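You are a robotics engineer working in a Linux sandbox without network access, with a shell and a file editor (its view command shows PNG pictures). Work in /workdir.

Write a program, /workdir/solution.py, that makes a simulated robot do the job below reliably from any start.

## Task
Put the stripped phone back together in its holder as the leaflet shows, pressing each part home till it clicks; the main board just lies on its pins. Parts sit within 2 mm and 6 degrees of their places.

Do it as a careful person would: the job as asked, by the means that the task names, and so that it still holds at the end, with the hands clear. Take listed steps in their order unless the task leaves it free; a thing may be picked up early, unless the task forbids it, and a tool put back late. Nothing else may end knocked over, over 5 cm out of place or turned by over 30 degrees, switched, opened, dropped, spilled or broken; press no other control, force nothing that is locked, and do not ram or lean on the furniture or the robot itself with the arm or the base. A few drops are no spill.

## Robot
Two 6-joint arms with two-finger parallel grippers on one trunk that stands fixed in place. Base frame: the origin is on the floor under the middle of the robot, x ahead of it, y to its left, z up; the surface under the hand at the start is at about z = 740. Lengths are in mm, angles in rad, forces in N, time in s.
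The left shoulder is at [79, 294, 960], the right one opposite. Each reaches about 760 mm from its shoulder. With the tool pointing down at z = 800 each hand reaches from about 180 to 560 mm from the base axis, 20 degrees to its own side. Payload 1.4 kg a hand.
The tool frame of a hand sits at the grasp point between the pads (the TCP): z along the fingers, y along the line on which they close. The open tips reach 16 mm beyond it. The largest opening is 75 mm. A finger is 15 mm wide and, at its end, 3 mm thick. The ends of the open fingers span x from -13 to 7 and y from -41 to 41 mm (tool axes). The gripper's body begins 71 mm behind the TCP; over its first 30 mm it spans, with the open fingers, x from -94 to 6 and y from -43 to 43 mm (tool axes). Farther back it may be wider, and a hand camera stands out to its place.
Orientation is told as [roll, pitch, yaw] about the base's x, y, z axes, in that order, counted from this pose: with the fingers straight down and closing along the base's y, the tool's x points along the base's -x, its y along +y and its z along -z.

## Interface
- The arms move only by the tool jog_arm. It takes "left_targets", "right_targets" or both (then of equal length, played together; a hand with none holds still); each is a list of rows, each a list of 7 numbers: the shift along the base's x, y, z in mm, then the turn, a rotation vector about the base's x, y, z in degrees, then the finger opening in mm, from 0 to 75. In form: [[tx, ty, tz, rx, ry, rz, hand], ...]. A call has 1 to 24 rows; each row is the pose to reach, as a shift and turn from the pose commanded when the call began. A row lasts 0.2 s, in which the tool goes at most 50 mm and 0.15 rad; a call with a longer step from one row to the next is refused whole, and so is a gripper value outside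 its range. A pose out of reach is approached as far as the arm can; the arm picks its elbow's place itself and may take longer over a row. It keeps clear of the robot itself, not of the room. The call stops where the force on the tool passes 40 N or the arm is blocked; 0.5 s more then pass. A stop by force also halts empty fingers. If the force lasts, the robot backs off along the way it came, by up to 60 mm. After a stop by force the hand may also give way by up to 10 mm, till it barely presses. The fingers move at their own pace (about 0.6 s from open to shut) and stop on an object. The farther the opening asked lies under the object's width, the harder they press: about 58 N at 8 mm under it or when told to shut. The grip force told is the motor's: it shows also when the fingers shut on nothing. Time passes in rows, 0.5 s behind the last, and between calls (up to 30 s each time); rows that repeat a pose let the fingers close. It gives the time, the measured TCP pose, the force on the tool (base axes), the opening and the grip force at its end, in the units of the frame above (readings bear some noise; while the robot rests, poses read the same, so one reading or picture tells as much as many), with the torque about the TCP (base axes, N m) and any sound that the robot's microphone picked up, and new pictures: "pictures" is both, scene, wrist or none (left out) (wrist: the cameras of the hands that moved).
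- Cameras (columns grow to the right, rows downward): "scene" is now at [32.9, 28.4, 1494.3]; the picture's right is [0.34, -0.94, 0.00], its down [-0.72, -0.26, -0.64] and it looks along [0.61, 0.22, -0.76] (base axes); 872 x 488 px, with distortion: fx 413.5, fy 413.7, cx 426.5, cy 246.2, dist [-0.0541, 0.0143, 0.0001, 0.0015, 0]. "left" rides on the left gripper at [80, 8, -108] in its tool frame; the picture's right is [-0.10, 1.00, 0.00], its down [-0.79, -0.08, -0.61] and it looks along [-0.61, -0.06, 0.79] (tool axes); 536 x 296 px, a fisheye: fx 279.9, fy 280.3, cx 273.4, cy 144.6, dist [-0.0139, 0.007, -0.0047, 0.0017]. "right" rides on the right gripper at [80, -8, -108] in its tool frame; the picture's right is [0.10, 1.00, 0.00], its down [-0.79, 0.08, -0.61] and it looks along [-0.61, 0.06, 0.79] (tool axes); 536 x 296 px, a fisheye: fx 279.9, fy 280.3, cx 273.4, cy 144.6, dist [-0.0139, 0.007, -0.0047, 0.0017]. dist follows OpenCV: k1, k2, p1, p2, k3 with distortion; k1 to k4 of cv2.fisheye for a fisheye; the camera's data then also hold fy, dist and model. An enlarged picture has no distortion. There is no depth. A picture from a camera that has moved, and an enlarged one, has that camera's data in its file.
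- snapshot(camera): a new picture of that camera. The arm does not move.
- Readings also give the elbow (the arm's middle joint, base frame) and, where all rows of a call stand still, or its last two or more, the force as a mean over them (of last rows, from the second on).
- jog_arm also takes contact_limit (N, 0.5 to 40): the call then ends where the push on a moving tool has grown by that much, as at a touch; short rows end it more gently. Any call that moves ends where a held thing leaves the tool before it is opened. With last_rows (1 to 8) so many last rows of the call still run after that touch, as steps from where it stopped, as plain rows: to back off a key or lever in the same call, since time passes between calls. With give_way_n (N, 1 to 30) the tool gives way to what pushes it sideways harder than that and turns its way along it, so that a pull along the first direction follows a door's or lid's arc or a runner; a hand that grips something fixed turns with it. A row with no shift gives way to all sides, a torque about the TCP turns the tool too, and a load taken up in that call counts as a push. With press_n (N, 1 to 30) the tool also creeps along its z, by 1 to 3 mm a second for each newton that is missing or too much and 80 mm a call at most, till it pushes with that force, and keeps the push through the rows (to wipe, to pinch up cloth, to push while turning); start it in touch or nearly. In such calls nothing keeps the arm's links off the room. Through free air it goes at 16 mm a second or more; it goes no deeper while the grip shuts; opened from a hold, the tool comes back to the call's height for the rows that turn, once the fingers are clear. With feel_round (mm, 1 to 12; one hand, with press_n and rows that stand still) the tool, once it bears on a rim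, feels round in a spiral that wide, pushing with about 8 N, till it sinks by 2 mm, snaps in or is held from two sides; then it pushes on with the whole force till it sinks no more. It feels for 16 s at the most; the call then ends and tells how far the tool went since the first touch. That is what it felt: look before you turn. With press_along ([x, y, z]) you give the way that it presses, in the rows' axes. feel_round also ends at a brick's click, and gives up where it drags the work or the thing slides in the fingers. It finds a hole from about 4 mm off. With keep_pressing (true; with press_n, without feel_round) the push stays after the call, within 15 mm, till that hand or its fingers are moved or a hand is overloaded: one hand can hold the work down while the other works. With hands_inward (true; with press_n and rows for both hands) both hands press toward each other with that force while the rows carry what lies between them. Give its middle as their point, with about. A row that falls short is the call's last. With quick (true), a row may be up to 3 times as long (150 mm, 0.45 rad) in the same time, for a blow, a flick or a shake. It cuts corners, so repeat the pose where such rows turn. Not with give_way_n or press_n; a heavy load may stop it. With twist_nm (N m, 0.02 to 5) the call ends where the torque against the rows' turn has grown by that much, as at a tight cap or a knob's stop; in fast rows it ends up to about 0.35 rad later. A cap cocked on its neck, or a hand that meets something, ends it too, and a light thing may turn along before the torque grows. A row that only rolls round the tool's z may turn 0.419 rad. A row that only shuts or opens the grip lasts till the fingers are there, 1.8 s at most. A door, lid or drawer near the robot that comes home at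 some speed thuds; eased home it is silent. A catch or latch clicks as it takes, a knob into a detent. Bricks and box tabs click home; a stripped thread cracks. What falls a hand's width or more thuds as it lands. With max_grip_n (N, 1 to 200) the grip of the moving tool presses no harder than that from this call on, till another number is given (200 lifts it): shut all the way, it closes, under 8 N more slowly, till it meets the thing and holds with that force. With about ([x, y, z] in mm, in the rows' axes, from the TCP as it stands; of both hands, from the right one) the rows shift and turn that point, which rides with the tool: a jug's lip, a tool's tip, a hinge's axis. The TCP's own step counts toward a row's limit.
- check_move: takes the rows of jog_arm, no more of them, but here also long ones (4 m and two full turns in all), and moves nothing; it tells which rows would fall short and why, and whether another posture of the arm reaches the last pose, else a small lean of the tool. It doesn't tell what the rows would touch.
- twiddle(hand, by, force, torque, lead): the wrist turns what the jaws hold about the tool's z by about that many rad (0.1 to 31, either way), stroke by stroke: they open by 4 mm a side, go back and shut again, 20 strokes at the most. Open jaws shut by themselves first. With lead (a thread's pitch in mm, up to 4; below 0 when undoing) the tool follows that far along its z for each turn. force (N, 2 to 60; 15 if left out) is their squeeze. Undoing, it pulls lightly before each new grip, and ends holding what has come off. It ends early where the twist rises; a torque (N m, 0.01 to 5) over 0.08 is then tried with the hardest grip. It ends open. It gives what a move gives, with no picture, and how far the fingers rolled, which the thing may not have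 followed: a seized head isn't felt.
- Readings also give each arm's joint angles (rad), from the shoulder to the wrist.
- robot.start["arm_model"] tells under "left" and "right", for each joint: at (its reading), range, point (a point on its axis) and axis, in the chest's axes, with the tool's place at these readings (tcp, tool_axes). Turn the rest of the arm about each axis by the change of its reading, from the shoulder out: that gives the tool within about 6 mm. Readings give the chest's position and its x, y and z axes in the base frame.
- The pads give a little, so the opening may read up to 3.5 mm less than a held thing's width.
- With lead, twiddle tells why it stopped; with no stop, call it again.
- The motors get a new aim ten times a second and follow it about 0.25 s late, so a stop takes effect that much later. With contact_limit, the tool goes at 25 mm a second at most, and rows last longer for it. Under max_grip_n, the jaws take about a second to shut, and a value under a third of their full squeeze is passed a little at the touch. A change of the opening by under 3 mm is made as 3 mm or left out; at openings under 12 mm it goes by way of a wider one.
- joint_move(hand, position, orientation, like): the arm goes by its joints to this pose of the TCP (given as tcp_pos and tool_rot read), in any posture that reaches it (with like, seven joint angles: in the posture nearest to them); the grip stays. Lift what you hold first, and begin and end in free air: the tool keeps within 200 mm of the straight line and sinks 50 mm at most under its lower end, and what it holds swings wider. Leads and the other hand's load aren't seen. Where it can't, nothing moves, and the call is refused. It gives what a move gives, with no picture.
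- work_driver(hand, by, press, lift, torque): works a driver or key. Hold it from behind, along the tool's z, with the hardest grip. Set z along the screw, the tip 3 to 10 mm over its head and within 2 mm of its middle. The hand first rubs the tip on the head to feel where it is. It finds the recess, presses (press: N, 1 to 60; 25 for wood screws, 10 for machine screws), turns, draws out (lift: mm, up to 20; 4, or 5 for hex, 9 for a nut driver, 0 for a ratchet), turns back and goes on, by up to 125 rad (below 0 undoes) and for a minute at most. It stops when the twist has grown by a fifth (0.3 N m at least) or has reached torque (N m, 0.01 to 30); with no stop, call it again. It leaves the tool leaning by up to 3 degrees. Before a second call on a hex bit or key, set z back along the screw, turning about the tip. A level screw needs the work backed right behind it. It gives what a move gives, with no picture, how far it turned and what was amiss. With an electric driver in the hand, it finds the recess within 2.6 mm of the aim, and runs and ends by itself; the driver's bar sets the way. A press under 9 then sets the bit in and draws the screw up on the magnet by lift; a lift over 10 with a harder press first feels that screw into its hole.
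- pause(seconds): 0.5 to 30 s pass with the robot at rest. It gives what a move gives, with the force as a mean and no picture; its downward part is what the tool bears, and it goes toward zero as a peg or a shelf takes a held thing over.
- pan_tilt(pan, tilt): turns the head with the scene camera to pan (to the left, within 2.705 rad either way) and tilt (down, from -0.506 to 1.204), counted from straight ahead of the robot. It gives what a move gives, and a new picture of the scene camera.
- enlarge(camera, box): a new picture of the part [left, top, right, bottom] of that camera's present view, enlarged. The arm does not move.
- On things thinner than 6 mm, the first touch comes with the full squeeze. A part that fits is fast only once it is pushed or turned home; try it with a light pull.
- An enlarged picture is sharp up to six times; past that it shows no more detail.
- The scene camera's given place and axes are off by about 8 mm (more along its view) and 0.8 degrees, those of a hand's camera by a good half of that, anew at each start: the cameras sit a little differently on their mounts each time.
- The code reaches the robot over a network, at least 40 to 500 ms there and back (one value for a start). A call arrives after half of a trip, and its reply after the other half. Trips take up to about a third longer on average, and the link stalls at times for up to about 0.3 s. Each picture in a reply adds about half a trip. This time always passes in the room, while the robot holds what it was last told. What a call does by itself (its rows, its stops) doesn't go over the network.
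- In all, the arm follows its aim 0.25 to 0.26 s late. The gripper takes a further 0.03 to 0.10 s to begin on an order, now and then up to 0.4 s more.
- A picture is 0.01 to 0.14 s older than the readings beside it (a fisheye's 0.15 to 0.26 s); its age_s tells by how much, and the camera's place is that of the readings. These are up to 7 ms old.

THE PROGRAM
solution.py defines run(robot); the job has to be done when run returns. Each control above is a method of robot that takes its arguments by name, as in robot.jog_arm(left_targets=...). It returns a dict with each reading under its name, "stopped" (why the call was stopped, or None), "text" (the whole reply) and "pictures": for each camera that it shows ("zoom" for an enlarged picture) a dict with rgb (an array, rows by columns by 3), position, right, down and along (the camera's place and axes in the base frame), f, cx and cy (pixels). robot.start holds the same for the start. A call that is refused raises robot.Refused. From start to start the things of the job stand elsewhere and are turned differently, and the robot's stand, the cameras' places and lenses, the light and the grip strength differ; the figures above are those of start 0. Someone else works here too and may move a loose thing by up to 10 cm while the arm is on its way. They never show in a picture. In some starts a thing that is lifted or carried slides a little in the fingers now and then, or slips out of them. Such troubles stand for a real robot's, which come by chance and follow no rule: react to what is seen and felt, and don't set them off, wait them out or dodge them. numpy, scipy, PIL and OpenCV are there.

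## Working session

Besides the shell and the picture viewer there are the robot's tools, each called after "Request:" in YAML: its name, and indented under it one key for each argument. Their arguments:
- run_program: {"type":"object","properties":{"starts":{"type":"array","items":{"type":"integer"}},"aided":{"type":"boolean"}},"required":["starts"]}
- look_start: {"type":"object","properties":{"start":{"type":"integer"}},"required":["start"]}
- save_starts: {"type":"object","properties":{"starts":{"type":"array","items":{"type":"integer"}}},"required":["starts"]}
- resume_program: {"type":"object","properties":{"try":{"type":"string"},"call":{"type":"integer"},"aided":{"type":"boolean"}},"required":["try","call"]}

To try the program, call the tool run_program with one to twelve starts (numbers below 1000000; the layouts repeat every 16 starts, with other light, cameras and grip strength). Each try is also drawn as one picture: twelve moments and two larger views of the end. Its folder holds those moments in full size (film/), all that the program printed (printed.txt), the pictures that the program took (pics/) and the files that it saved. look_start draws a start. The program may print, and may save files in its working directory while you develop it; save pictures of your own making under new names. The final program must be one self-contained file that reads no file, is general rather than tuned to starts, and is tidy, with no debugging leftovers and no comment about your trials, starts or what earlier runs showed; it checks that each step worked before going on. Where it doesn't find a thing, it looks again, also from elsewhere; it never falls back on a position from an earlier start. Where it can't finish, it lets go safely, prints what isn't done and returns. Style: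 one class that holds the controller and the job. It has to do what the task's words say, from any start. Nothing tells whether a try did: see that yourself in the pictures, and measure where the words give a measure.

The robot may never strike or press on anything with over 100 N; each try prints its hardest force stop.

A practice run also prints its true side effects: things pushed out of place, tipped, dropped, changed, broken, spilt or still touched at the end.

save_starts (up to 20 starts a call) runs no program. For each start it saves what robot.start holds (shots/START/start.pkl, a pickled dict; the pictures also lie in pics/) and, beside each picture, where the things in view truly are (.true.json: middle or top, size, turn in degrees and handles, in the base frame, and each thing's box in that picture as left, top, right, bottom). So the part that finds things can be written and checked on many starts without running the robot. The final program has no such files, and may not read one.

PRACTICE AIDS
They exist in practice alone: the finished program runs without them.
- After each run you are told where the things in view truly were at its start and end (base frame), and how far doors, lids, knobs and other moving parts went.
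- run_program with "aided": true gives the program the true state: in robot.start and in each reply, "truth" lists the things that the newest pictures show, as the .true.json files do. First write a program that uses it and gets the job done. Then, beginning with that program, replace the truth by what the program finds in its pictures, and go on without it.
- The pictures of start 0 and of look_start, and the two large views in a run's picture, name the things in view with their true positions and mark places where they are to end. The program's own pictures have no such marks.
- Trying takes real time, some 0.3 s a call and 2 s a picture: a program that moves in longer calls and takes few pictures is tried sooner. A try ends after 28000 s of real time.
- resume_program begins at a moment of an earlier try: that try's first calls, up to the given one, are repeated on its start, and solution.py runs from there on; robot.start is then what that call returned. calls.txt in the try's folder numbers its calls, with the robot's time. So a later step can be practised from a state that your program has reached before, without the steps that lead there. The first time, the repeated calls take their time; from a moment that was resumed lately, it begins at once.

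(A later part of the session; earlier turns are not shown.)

```bash
cd /workdir && cat p2.py p3.py p5.py dev.py x0.py
```

```text
# ------------------------------------------------------------------------------------------ vision

def view_of(picture):
    """An enlarged picture as a pinhole view."""
    return Record(rgb=cv2.GaussianBlur(picture["rgb"].astype(np.float32), (0, 0), 0.8), f=picture["f"],
                  centre=np.array([picture["cx"], picture["cy"]]), size=np.array(picture["rgb"].shape[1::-1]),
                  given=camera_of(picture))


def camera_of(picture):
    return axes_at([picture["right"], picture["down"], picture["along"]], picture["position"])


def project(view, points):
    return points[..., :2] / np.maximum(points[..., 2:], 5) * view.f + view.centre


def inside(view, spots, margin=5):
    return ((spots > margin) & (spots < view.size - margin)).all(-1)


def render(scene, rays):
    """What the camera's rays meet among (model, pose) pairs: its depth, pair, solid, material and tone."""
    met = Record(depth=np.full(len(rays), 1e6), pair=np.full(len(rays), -1), solid=np.zeros(len(rays), int),
                 material=np.zeros(len(rays), int), shade=np.zeros(len(rays)))
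    for index, (model, place) in enumerate(scene):
        back = inv(place)
        depth, solid, level = trace(model, back[None, :3, 3], rays @ back[:3, :3].T)
        near = depth < met.depth
        met.depth[near], met.pair[near], met.solid[near] = depth[near], index, solid[near]
        met.material[near], met.shade[near] = model.materials[solid[near]], model.shade * (1 - level[near])
    met.tone = TONES[met.material] - np.outer(met.shade, [1, 0, 0])
    return met


def samples_of(view, place, edges, counts):
    """Points on edges that are in the picture, with their spots and normals there and how a twist moves them."""
    edge = np.repeat(np.arange(len(counts)), counts)
    share = (np.arange(len(edge)) - (np.cumsum(counts) - counts)[edge] + 0.5) / counts[edge]
    along = edges[edge, 1] - edges[edge, 0]
    points = edges[edge, 0] + along * share[:, None]
    seen = apply(place, points)
    spots = project(view, seen)
    normals = (project(view, apply(place, points + 1e-3 * along)) - spots)[:, ::-1] * [-1, 1]
    normals /= norm(normals, axis=1, keepdims=True) + 1e-12
    scale = view.f / seen[:, 2]
    pull = np.c_[normals, -(normals * seen[:, :2]).sum(1) / seen[:, 2]] @ place[:3, :3] * scale[:, None]
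    samples = Record(edge=edge, points=points, depth=seen[:, 2], spots=spots, normals=normals, scale=scale,
                     slopes=np.c_[pull, np.cross(points, pull)])
    return only(samples, inside(view, spots) & (seen[:, 2] > 30))


def only(record, kept):
    return Record(**{key: value[kept] for key, value in vars(record).items()})


def outline(view, model, place, others=()):
    """Samples of the model's edges that show, each with the step in tone that is expected across it."""
    ends = project(view, apply(place, model.edges))
    counts = np.clip(norm(ends[:, 1] - ends[:, 0], axis=1) / 8 + 0.82, 0, 80).astype(int)
    samples = samples_of(view, place, model.edges, counts)
    sides = [render([(model, place), *others],
                    np.c_[(samples.spots + way * samples.normals - view.centre) / view.f, np.ones(len(samples.edge))])
             for way in (-0.4, 0.4)]
    own = [(side.pair == 0) & (side.solid == model.owners[samples.edge]) & (np.abs(side.depth - samples.depth) < 0.8)
           for side in sides]
    hidden = [(side.depth < samples.depth - 0.8) | (MATERIALS[side.material] == "hand") for side in sides]
    samples.step = sides[1].tone - sides[0].tone
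    samples.unsure = (SHINY[sides[0].material] | SHINY[sides[1].material]) & (np.abs(samples.step[:, 0]) < 0.7)
    toward = inv(place)[:3, 3] - samples.points
    shaded = (model.feet[samples.edge] & (np.abs(sides[0].depth - sides[1].depth) < 0.6)
              & (toward[:, 2] < 0.9 * norm(toward, axis=1)))
    return only(samples, (own[0] != own[1]) & ~hidden[0] & ~hidden[1] & ~shaded & (norm(samples.step, axis=1) > 0.2))


def finger_outline(view, opening, place):
    """Samples of the outlines of both fingers, for the tool at that place."""
    edges = np.array([stretch[:2] for stretch in FINGER_OUTLINE]) + [0, opening / 2, 0]
    samples = samples_of(view, place, np.vstack([edges, edges[:, ::-1] * [1, -1, 1]]),
                         np.array([stretch[2] for stretch in FINGER_OUTLINE] * 2))
    samples.step = np.tile([1.0, 0, 0], (len(samples.edge), 1))
    samples.unsure = np.zeros(len(samples.edge), bool)
    return samples


def profiles(view, samples, reach):
    """Across each sample: the offsets, the picture's slope there, and how well that is the expected step."""
    offsets = np.arange(-reach - 1, reach + 1.1)
    lines = samples.spots[:, None] + offsets[:, None] * samples.normals[:, None]
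    aside = samples.normals[:, None, ::-1] * [1, -1]
    colours = sum(pixels(view.rgb, lines + way * aside) for way in (-2, 0, 2)) / 3
    tone = tones(colours)
    change = tone[:, 2:] - tone[:, :-2]
    way = samples.step * ~np.outer(samples.unsure, [True, False, False])
    free = 0.5 * samples.unsure
    match = (change @ way[..., None])[..., 0] + np.abs(change[..., 0]) * free[:, None]
    return offsets[1:-1], colours[:, 2:] - colours[:, :-2], match / np.hypot(norm(way, axis=1), free)[:, None]


def sweep(view, samples, spread, reach):
    """The twist within that spread that lays the samples best on edges, sought three directions at a time."""
    offsets, _, match = profiles(view, samples, reach)
    match = np.clip(match, 0, 0.15) + 0.1 * np.clip(match, 0, 1)
    match = cv2.GaussianBlur(match, (2 * (reach // 4) + 1, 1), reach / 12 + 0.3)
    root = np.linalg.cholesky(spread)
    _, sizes, ways = np.linalg.svd(samples.slopes @ root, full_matrices=False)
    ways = ways @ root.T * np.minimum(3, 0.7 * reach * np.sqrt(len(match)) / (sizes + 1e-9))[:, None]
    grid = np.mgrid[-1:1:17j, -1:1:17j, -1:1:13j].reshape(3, -1).T
    best = np.zeros(6)
    for first, span in ((0, 1), (3, 1), (0, 0.3), (2, 0.4)):
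        twists = best + span * grid @ ways[first:first + 3]
        index = np.clip(np.rint(twists @ samples.slopes.T - offsets[0]).astype(int), 0, len(offsets) - 1)
        score = match[np.arange(len(match)), index].mean(1)
        best = twists[np.argmax(score * (1 - 0.01 * ((twists @ inv(spread)) * twists).sum(1)))]
    return best


def edge_offsets(view, samples, reach):
    """Where the edge near each sample lies, and whether there is one."""
    offsets, slope, match = profiles(view, samples, reach + 1)
    rows = np.arange(len(match))
    peak = (match * np.exp(-0.5 * (offsets / reach) ** 2))[:, 1:-1].argmax(1) + 1
    found = match[rows, peak] > 0.04
    height = (slope @ slope[rows, peak][..., None])[..., 0]
    for _ in range(2):
        peak = np.clip(peak + height[rows[:, None], peak[:, None] + [-1, 0, 1]].argmax(1) - 1, 1, len(offsets) - 2)
    before, top, after = (height[rows, peak + k] for k in (-1, 0, 1))
    found &= (top >= before) & (top >= after)
    return offsets[peak] + 0.5 * (before - after) / np.minimum(before - 2 * top + after, -1e-9), found


def fit(view, sampler, guess, spread):
    """Fit the edges that the sampler gives for a pose to the picture, near a guess with that covariance.
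    Gives the pose, its covariance, and the share and number of the samples that agree."""
    result = Record(place=guess, spread=spread, share=0.0, count=0)
    samples = sampler(guess)
    if len(samples.edge) < 12:
        return result
    reach = min(60, 3 * np.sqrt(np.mean((samples.slopes @ spread) * samples.slopes) * 6))
    place, narrowing = guess, 1.0
    while reach * narrowing > 5 and len(samples.edge) >= 12:
        place = place @ motion(sweep(view, samples, spread * narrowing ** 2, int(reach * narrowing) + 2))
        samples = sampler(place)
        narrowing *= 0.4
    prior = np.diag(np.r_[np.zeros(6), 4.0])
    prior[:6, :6] = inv(spread)
    unit = max(1, 0.18 * np.median(samples.scale)) if len(samples.edge) else 1
    for stage, reach in enumerate(np.rint(unit * np.array([4.5, 3, 3]))):
        if len(samples.edge) < 12:
            return result
        offsets, found = edge_offsets(view, samples, reach)
        matrix = np.c_[samples.slopes, -np.tanh(3 * samples.step[:, 0]) * ~samples.unsure]
        start = np.r_[twist_of(inv(place) @ guess), 0]
        noise = 0.25 + np.bincount(samples.edge)[samples.edge] * ((0.04 * samples.scale) ** 2 + 0.02)
        change = np.zeros(7)
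        for width in (1, 0.6, 0.4, 0.3, 0.3, 0.3):
            weights = found / (1 + ((offsets - matrix @ change) / (width * reach)) ** 2) ** 2 / noise
            information = matrix.T * weights @ matrix
            change = solve(information + prior, matrix.T @ (weights * offsets) + prior @ start)
        place = place @ motion(change[:6])
        agree = found & (np.abs(offsets - matrix @ change) < 1.2 * unit)
        samples = sampler(place) if stage == 0 else moved(samples, change[:6])
    spread = inv(information + prior)[:6, :6]
    return Record(place=place, spread=spread, share=agree.mean(), count=len(agree))


def moved(samples, twist):
    samples.spots = samples.spots + samples.normals * (samples.slopes @ twist)[:, None]
    return samples


def search(view, item, middle, span, swing=np.pi, count=1):
    """The likeliest poses of an item that lies on the level of a pose, within a span of it: the picture is
    laid flat on the item's top and matched with a drawing of the item, turned all ways."""
    cell = min(item.size[:2].mean() / 20, 2.5)
    half = int(norm(item.size[:2]) / 2 / cell + 7)
    level = middle @ pose(z=item.size[2])

    def grid(nx, ny):
        y, x = np.mgrid[-ny:ny + 1, -nx:nx + 1] * cell
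        return apply(level, np.dstack([x, y, 0 * x]))

    steps = (np.array(span) / cell).astype(int)
    spots = project(view, grid(*steps + half))
    blur = 0.35 * cell * view.f / level[2, 3]
    flat = cv2.GaussianBlur(tones(pixels(cv2.GaussianBlur(view.rgb, (0, 0), blur), spots)), (0, 0), 0.6)
    slope = np.array(np.gradient(flat, axis=(0, 1))) * inside(view, spots, 2)[..., None]
    slope /= np.sqrt((slope ** 2).sum((0, 3), keepdims=True) + 0.05 ** 2)
    feature = -(np.gradient(slope[0], axis=0) + np.gradient(slope[1], axis=1)).astype(np.float32)
    rays = grid(half, half).reshape(-1, 3)
    best = np.zeros(2 * steps[::-1] + 1, np.float32)
    angles = np.zeros_like(best)
    swing = min(swing, np.pi / item.turns) if item.turns else 0
    for angle in np.linspace(-swing, swing, 2 * int(np.ceil(swing / 0.132)) + 1):
        met = render([(item.model, middle @ pose(yaw=angle))], rays)
        for gleam in (0.4, -0.5) if SHINY[item.model.materials[0]] else (0,):
            drawing = met.tone - TONES[0] + np.outer(SHINY[met.material], [gleam, 0, 0])
            drawing = cv2.GaussianBlur(drawing.reshape(2 * half + 1, -1, 3).astype(np.float32), (0, 0), 0.7)
            weight = np.sqrt((np.array(np.gradient(drawing, axis=(0, 1))) ** 2).sum((0, 3))).sum()
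            score = cv2.matchTemplate(feature, drawing, cv2.TM_CCORR) / weight
            angles[score > best] = angle
            best = np.maximum(best, score)
    found = []
    for _ in range(count):
        _, score, _, (x, y) = cv2.minMaxLoc(best)
        found.append((score, middle @ pose(*(np.array([x, y]) - steps) * cell, 0, angles[y, x])))
        cv2.circle(best, (x, y), 8, 0, -1)
    return found


# -------------------------------------------------------------------------------------- kinematics

JOINTS = [0, 1, 3, 4, 5, 6]
SHOULDER = np.arange(6) == 1
STIFFNESS = np.array([80, 80, 85, 16, 8, 8]) * 1e3
FRICTION = np.array([[17, 60, 32, 21, 18, 21], [17, 47, 30, 21, 18, 21]]) * 1e-3
SCATTER = np.array([1.5, 4.0, 6.0, 2.8, 1.8, 1.6]) * 1e-3
PULSE_SHARE = np.array([0.42, 0.62, 0.58, 0.42, 0.37, 0.37])
SLIDING_SHARE = np.array([0.3, 0.5, 0.4, 0.55, 0.55, 0.5])


def forward(arm, angles):
    """The tool's pose in the base frame, and the twist of the TCP for each joint."""
    chain, axes, points = arm.chest, [], []
    for axis, point, turn in zip(arm.axes, arm.points, angles - arm.zero):
        axes.append(chain[:3, :3] @ axis)
        points.append(apply(chain, point))
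        step = motion([0, 0, 0, *axis * turn])
        step[:3, 3] = point - step[:3, :3] @ point
        chain = chain @ step
    tool = chain @ arm.tool
    return tool, np.vstack([np.cross(axes, tool[:3, 3] - points).T, np.transpose(axes)])


def shift_and_turn(start, end):
    return np.r_[end[:3, 3] - start[:3, 3], twist_of(end @ inv(start))[3:]]


def backward(arm, target, angles=(0.3, 0.8, 1.3, 0.8, 1.57, 0)):
    """The joint angles for a pose in the base frame, or None."""
    angles, weights = np.array(angles, float), np.repeat([1, 200], 3)
    for _ in range(40):
        tool, jacobian = forward(arm, angles)
        error, jacobian = weights * shift_and_turn(tool, target), jacobian * weights[:, None]
        if norm(error) < 0.01:
            return angles
        step = solve(jacobian.T @ jacobian + 20 * np.eye(6), jacobian.T @ error)
        angles = angles + step * min(1, 0.4 / np.abs(step).max())
        angles[2] = max(angles[2], 0.05)
    return None


def leeway(arm, angles):
    """How far the joints are from their limits and the elbow from being straight."""
    if angles is None:
        return -1.0
    return min((angles - arm.range[:, 0]).min(), (arm.range[:, 1] - angles).min(), (angles[2] - 0.25) / 3.2)


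def tool_read(reading, name):
    turn = Rotation.from_euler("xyz", reading[name + "_tool_rot"]).as_matrix() @ np.diag([-1, 1, -1])
    return axes_at(turn.T, reading[name + "_tcp_pos"])


def run(robot):
    PhoneAssembly(robot).run()


import pickle, time, base64, traceback
CHECKPOINT = ''
np.set_printoptions(precision=2, suppress=True, linewidth=200)
NAMES = {'main board': 'main board', 'shield': 'processor shield', 'camera': 'camera unit', 'earpiece': 'earpiece unit', 'charging port': 'charging port unit',
         'loudspeaker': 'loudspeaker unit', 'motor': 'vibration motor', 'battery': 'slim battery', 'back cover': 'back cover'}


class Counting:
    def __init__(s, robot):
        s.r = robot; s.start = robot.start; s.Refused = robot.Refused; s.calls = 0; s.zooms = 0; s.truth = {}; s.log = []; s.real = []
    def __getattr__(s, k):
        def call(**kw):
            t = time.time(); r = getattr(s.r, k)(**kw); s.real.append(time.time() - t); s.calls += 1; s.zooms += k == 'enlarge'
            for t in r.get('truth') or []: s.truth[t['name']] = t
            s.log.append((k, kw, {a: b for a, b in r.items() if a != 'pictures'}))
            return r
        return call


def fmt(w):
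    if isinstance(w, tuple): return '(' + ' '.join(map(fmt, w)) + ')'
    if isinstance(w, np.ndarray) and w.shape == (6,): return '[' + ' '.join(f'{v:.1f}' for v in w * [1, 1, 1, 57.3, 57.3, 57.3]) + ']'
    if isinstance(w, (float, np.floating)): return f'{w:.2f}'
    return str(w)


class Dev(PhoneAssembly):
    def __init__(s, robot):
        s.fits = []; s.t0 = time.time(); s.moves = []; s.cks = {}; s.extra = []
        if CHECKPOINT:
            s.__dict__.update(pickle.loads(base64.b64decode(CHECKPOINT))); s.robot = Counting(robot); s.robot.calls = s.call0
            if s.__dict__.get('plan') and s.plan.arm.load and np.allclose(s.plan.arm.load.goal, PARTS[s.plan.arm.load.name].seat): s.plan.arm.load.goal = PARTS[s.plan.arm.load.name].seat
        else: super().__init__(Counting(robot))
    def keep(s):
        d = {k: v for k, v in s.__dict__.items() if k not in ('robot', 'fits', 't0', 'moves', 'cks', 'extra')}
        d['reading'] = {k: v for k, v in s.reading.items() if k != 'pictures'}; d['call0'] = s.robot.calls
        s.cks[s.robot.calls] = pickle.dumps(d)
    def true(s, name):
        t = s.robot.truth.get(NAMES[name]); return ('true', t['centre'], t['yaw'], t.get('tilt'), t['foot_top_z']) if t else ''
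    def note(s, *w):
        print(f'[{s.robot.calls} {s.reading["time"]:.0f}s]', *map(fmt, w))
    def next_step(s, name):
        s.keep(); s.note('-- step', name); super().next_step(name)
    def match(s, view, name, others, guess, prior):
        r = super().match(view, name, others, guess, prior)
        keys = {id(HOLDER.model): 'holder', id(FINGER): 'finger', id(PALM): 'palm', **{id(p.model): n for n, p in PARTS.items()}}
        s.fits.append(dict(n=s.robot.zooms - 1, call=s.robot.calls, name=name, others=[(keys[id(m)], p) for m, p in others], guess=guess, prior=prior, place=r.place, share=r.share))
        s.note(f'    fit#{len(s.fits) - 1}', name or 'H', r.share, r.count, twist_of(inv(guess) @ r.place), 'sd', np.sqrt(np.diag(r.spread))[:3])
        return r
    def nudge(s, arm, step):
        before = s.joints(arm); fr = arm.friction.copy()
        super().nudge(arm, step)
        s.moves.append((arm.name, step, s.joints(arm) - before, fr, s.robot.calls))
    def take(s, reading):
        super().take(reading)
        if reading.get('heard'): s.note('HEARD', reading['heard'])
        if reading.get('stopped'): s.note('STOPPED', reading['stopped'], [s.width(a) for a in s.arms])
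    def line_up(s, arm, held, goal, weights, tolerance, above=0.0):
        c = s.robot.calls
        try: super().line_up(arm, held, goal, weights, tolerance, above)
        finally: s.note('  lined', s.robot.calls - c, s.offset(arm, held, goal))
    def make_plan(s, name):
        t = time.process_time(); p = super().make_plan(name)
        s.note('PLAN', name, p.arm.name, round(np.degrees(p.turn)), round(np.degrees(p.lean)), p.total, 'from', twist_of(p.start), 'to', twist_of(p.goal), 'cpu', time.process_time() - t); return p
    def close_on(s, arm, name):
        try: super().close_on(arm, name)
        finally: s.note('  gripped', [(r[arm.name + '_opening'], r[arm.name + '_gripper_force']) for _, _, r in s.robot.log[-2:]], s.offset(arm, inv(s.plan.tool) @ s.plan.frame, s.places[name] @ s.plan.frame))
    def touch_down(s, arm, held, goal, shake=True):
        super().touch_down(arm, held, goal, shake); s.note('  down', s.offset(arm, held, goal), s.reading[arm.name + '_contact_force'])
    def look_over(s, arm, name):
        v = super().look_over(arm, name)
        if arm.load: s.note('  seen', s.offset(arm, arm.load.place, PARTS[name].seat), s.true(name))
        return v
    def inspect(s, arm, name):
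        super().inspect(arm, name); s.note('  INSPECTED', twist_of(inv(PARTS[name].seat) @ s.places[name]), s.astray(name, s.places[name]), s.true(name))
    def play(s, arm, path, opening=None, **o):
        super().play(arm, path, opening, **o)
        f = s.reading.get(arm.name + '_mean force')
        if f and f[2] > 12: s.note('  force', f, ((arm.command - arm.angles) * 1e3).round().astype(int).tolist())
    def calibrate(s, arm):
        super().calibrate(arm); s.note('CALIBRATED', s.state[:4], (s.state[arm.offsets] * 1e3).round().astype(int).tolist(), s.state[arm.slack])
    def find(s, name):
        super().find(name); s.note('FOUND', name, twist_of(s.places[name]), s.true(name))
    def save(s):
        s.keep()
        pickle.dump(dict(fits=s.fits, moves=s.moves, log=s.robot.log, state=s.state, extra=s.extra, cks=s.cks, real=s.robot.real), open('log.pkl', 'wb'))
        print('calls', s.robot.calls, 'zooms', s.robot.zooms, 'sim', s.reading['time'], 'real', round(time.time() - s.t0), 'cpu', round(time.process_time()))


def run(robot):
    job = Dev(robot)
    try: job.run()
    except Exception: traceback.print_exc(file=__import__('sys').stdout)
    finally: job.save()
```

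```bash
cd /workdir && sed -n 312,465p p4.py
```

```text
        self.unsettle(arm)

    def unsettle(self, arm):
        """A push bends the arm by more than its readings tell, and may shift the holder."""
        self.spread[arm.local, arm.local] += 2 * WOBBLE
        self.spread[:4, :4] += variances(0.4, 0.4, 0, 0.003)

    def set_fingers(self, arm, opening):
        self.play(arm, [arm.command] * 3, opening)

    # -- looking

    def enlarge(self, camera, middle, width, height):
        limit = self.frames[camera]
        size = np.minimum([width, height], limit)
        corner = np.clip(middle - size / 2, 0, limit - size)
        reply = self.robot.enlarge(camera=camera, box=[int(value) for value in (*corner, *corner + size)])
        return view_of(reply["pictures"]["zoom"])

    def look(self, arm, points, widest=200):
        """An enlarged picture of these points from a hand's camera."""
        self.relax(arm)
        seen = apply(inv(self.camera(arm)), points)
        aside = norm(seen[:, :2], axis=1, keepdims=True)
        spots = seen[:, :2] / aside * np.arctan2(aside, seen[:, 2:]) * arm.lens.f + arm.lens.centre
        size = np.clip(np.ptp(spots, axis=0).max(), 90, widest)
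        return self.enlarge(arm.name, (spots.min(0) + spots.max(0)) / 2, size, size)

    def scene_of(self, arm, but=None):
        """What may hide a part, or without a name the holder, from a hand's camera, in that camera's axes."""
        back = inv(self.camera(arm))
        tool = back @ self.tool(arm)
        scene = [(model, back @ place) for model, place in self.things(but)[0 if but else 1:]]
        if arm.load and arm.load.name != but:
            scene.append((PARTS[arm.load.name].model, tool @ arm.load.place))
        return scene + hand_scene(tool, self.width(arm))

    def match(self, view, name, others, guess, prior):
        model = PARTS.get(name, HOLDER).model
        return fit(view, lambda place: outline(view, model, place, others), guess, prior)

    def observe(self, arm, view, name, place, own, needed=0.6):
        """Fit a part, or without a name the holder, near a place that is known to within its own covariance.
        Corrects the filter, and gives the pose in the phone's axes; None if it is not there."""
        def mismatch(change, seen):
            return twist_of(inv(seen) @ inv(self.camera(arm, change)) @ place)

        guess = inv(self.camera(arm)) @ place
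        slope = slopes(lambda change: mismatch(change, guess), 40)[1]
        prior = slope @ self.spread @ slope.T + own
        result = self.match(view, name, self.scene_of(arm, name), guess, prior)
        if result.share < needed:
            return None
        gain = self.spread @ slope.T @ inv(prior)
        change = np.zeros(40)
        for _ in range(4):
            change = gain @ (slope @ change - mismatch(change, result.place))
        self.state = self.state + change
        self.spread = self.spread - gain @ (prior - result.spread) @ gain.T
        return self.camera(arm) @ result.place

    def observe_holder(self, arm, view):
        for looseness in (0, 1):
            self.spread[:4, :4] += looseness * variances(2.5, 2.5, 0, 0.02)
            if self.observe(arm, view, None, np.eye(4), 1e-6 * np.eye(6)) is not None:
                return
        self.adrift = True
        raise Trouble("the holder is not where it was")

    def overview(self):
        """A picture of the mat from the head, with the holder's pose in it."""
        for arm in self.arms:
            self.park(arm)
        self.take(self.robot.pan_tilt(pan=self.pans[0], tilt=0.97))
        view = view_of(self.reading["pictures"]["scene"])
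        table = inv(view.given) @ pose(500, 0, 740 - MAT)
        holder = search(view, HOLDER, table, (220, 320))[0][1]
        scale = view.f / holder[2, 3]
        view = self.enlarge("scene", project(view, holder[:3, 3]), 640 * scale, 360 * scale)
        seated = [(PARTS[name].model, holder @ self.places[name]) for name in self.done]
        result = self.match(view, None, seated, holder, variances(4, 4, 14, 0.015, 0.015, 0.06))
        if result.share < 0.55:
            self.pans.append(self.pans.pop(0))
            raise Trouble("the holder is not to be seen")
        return view, result.place

    def survey(self):
        """Find the holder with the scene camera: the first time with all parts, later to follow where it went."""
        view, holder = self.overview()
        self.landmark = pose(*(view.given @ holder)[:3, 3], yaw_of(view.given @ holder))
        if not self.bench:
            self.state[:4] = *self.landmark[:3, 3], yaw_of(self.landmark)
            self.take_stock(view, holder)
        shift = levelled(inv(pose(*self.state[:4])) @ self.head_error @ self.landmark, 0)
        if norm(twist_of(shift) * [1, 1, 0, 0, 0, 80]) > 4:
            moved = pose(*self.state[:4]) @ shift
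            self.state[:4] = *moved[:3, 3], yaw_of(moved)
            self.spread[:4, :4] += variances(2, 2, 0, 0.015)
            self.bench = [(model, inv(shift) @ place) for model, place in self.bench]
            self.places = {name: place if self.in_guides(name) else inv(shift) @ place
                           for name, place in self.places.items()}
        self.adrift = False
        return view, holder

    def take_stock(self, view, holder):
        """Find the parts: the cover lies on the mat, the others on stands a little smaller than they are."""
        self.bench = [(BENCH, np.eye(4))]
        for name in sorted(PARTS, key=lambda name: SHINY[PARTS[name].model.materials].all()):
            level = MAT if name == "back cover" else STAND
            for _, place in search(view, PARTS[name], holder @ pose(z=level), (290, 150), count=6):
                place = inv(holder) @ place
                if all(apart(place, other) > 15 for other in self.places.values()):
                    self.places[name] = place
                    if level == STAND:
                        stand = prism(rect(0, 0, *0.8 * PARTS[name].size[:2]), MAT - STAND, 0)
                        self.bench.append((build((stand, "mat")), place))
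                    break

    def lose(self, name, place):
        """A part is gone from that place."""
        self.places.pop(name, None)
        self.misses.append(place)

    def find(self, name):
        """Seek a part all over the bench, and note the likeliest place that has not been tried."""
        view, holder = self.survey()
        eye, options = inv(holder)[:3, 3], []
        for score, place in search(view, PARTS[name], holder @ pose(z=STAND), (310, 170), count=8):
            place = self.rested(name, inv(holder) @ place, eye)
            if all(apart(place, other) > 5 for other in self.places.values()):
                options.append((score * 0.75 ** sum(apart(place, miss) < 10 for miss in self.misses[1:]), place))
        if len(self.misses) % 3 == 0 and self.misses:
            options = [(1, levelled(self.misses[0], self.ground(name, self.misses[0])))]
        if not options:
            self.pans.append(self.pans.pop(0))
            raise Trouble("it is not to be seen")
        self.places[name] = max(options, key=lambda option: option[0])[1]
        self.vague.add(name)

    def rested(self, name, place, eye):
        """That pose, moved along the line of sight from above till it lies on something."""
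        ray = (place[:3, 3] - eye) / (place[2, 3] - eye[2])
        for z in np.arange(10, MAT - 8, -2):
            there = pose(*ray * (z - place[2, 3])) @ place
            if self.ground(name, there) > z - 1:
                break
        return levelled(there, z)

    def spot(self, arm, name):
        """Measure where a part lies with a hand's camera; if it is not just where it was thought, seek it nearby."""
        item, place = PARTS[name], self.places[name]
        if name not in self.vague:
            turn, tilted = 0.04 if item.turns else 1e-3, tilt_of(place) > 0.03
            own = variances(2, 2, 1, 0.05, 0.05, turn) if tilted else variances(2, 2, 0.2, 0.004, 0.004, turn)
```

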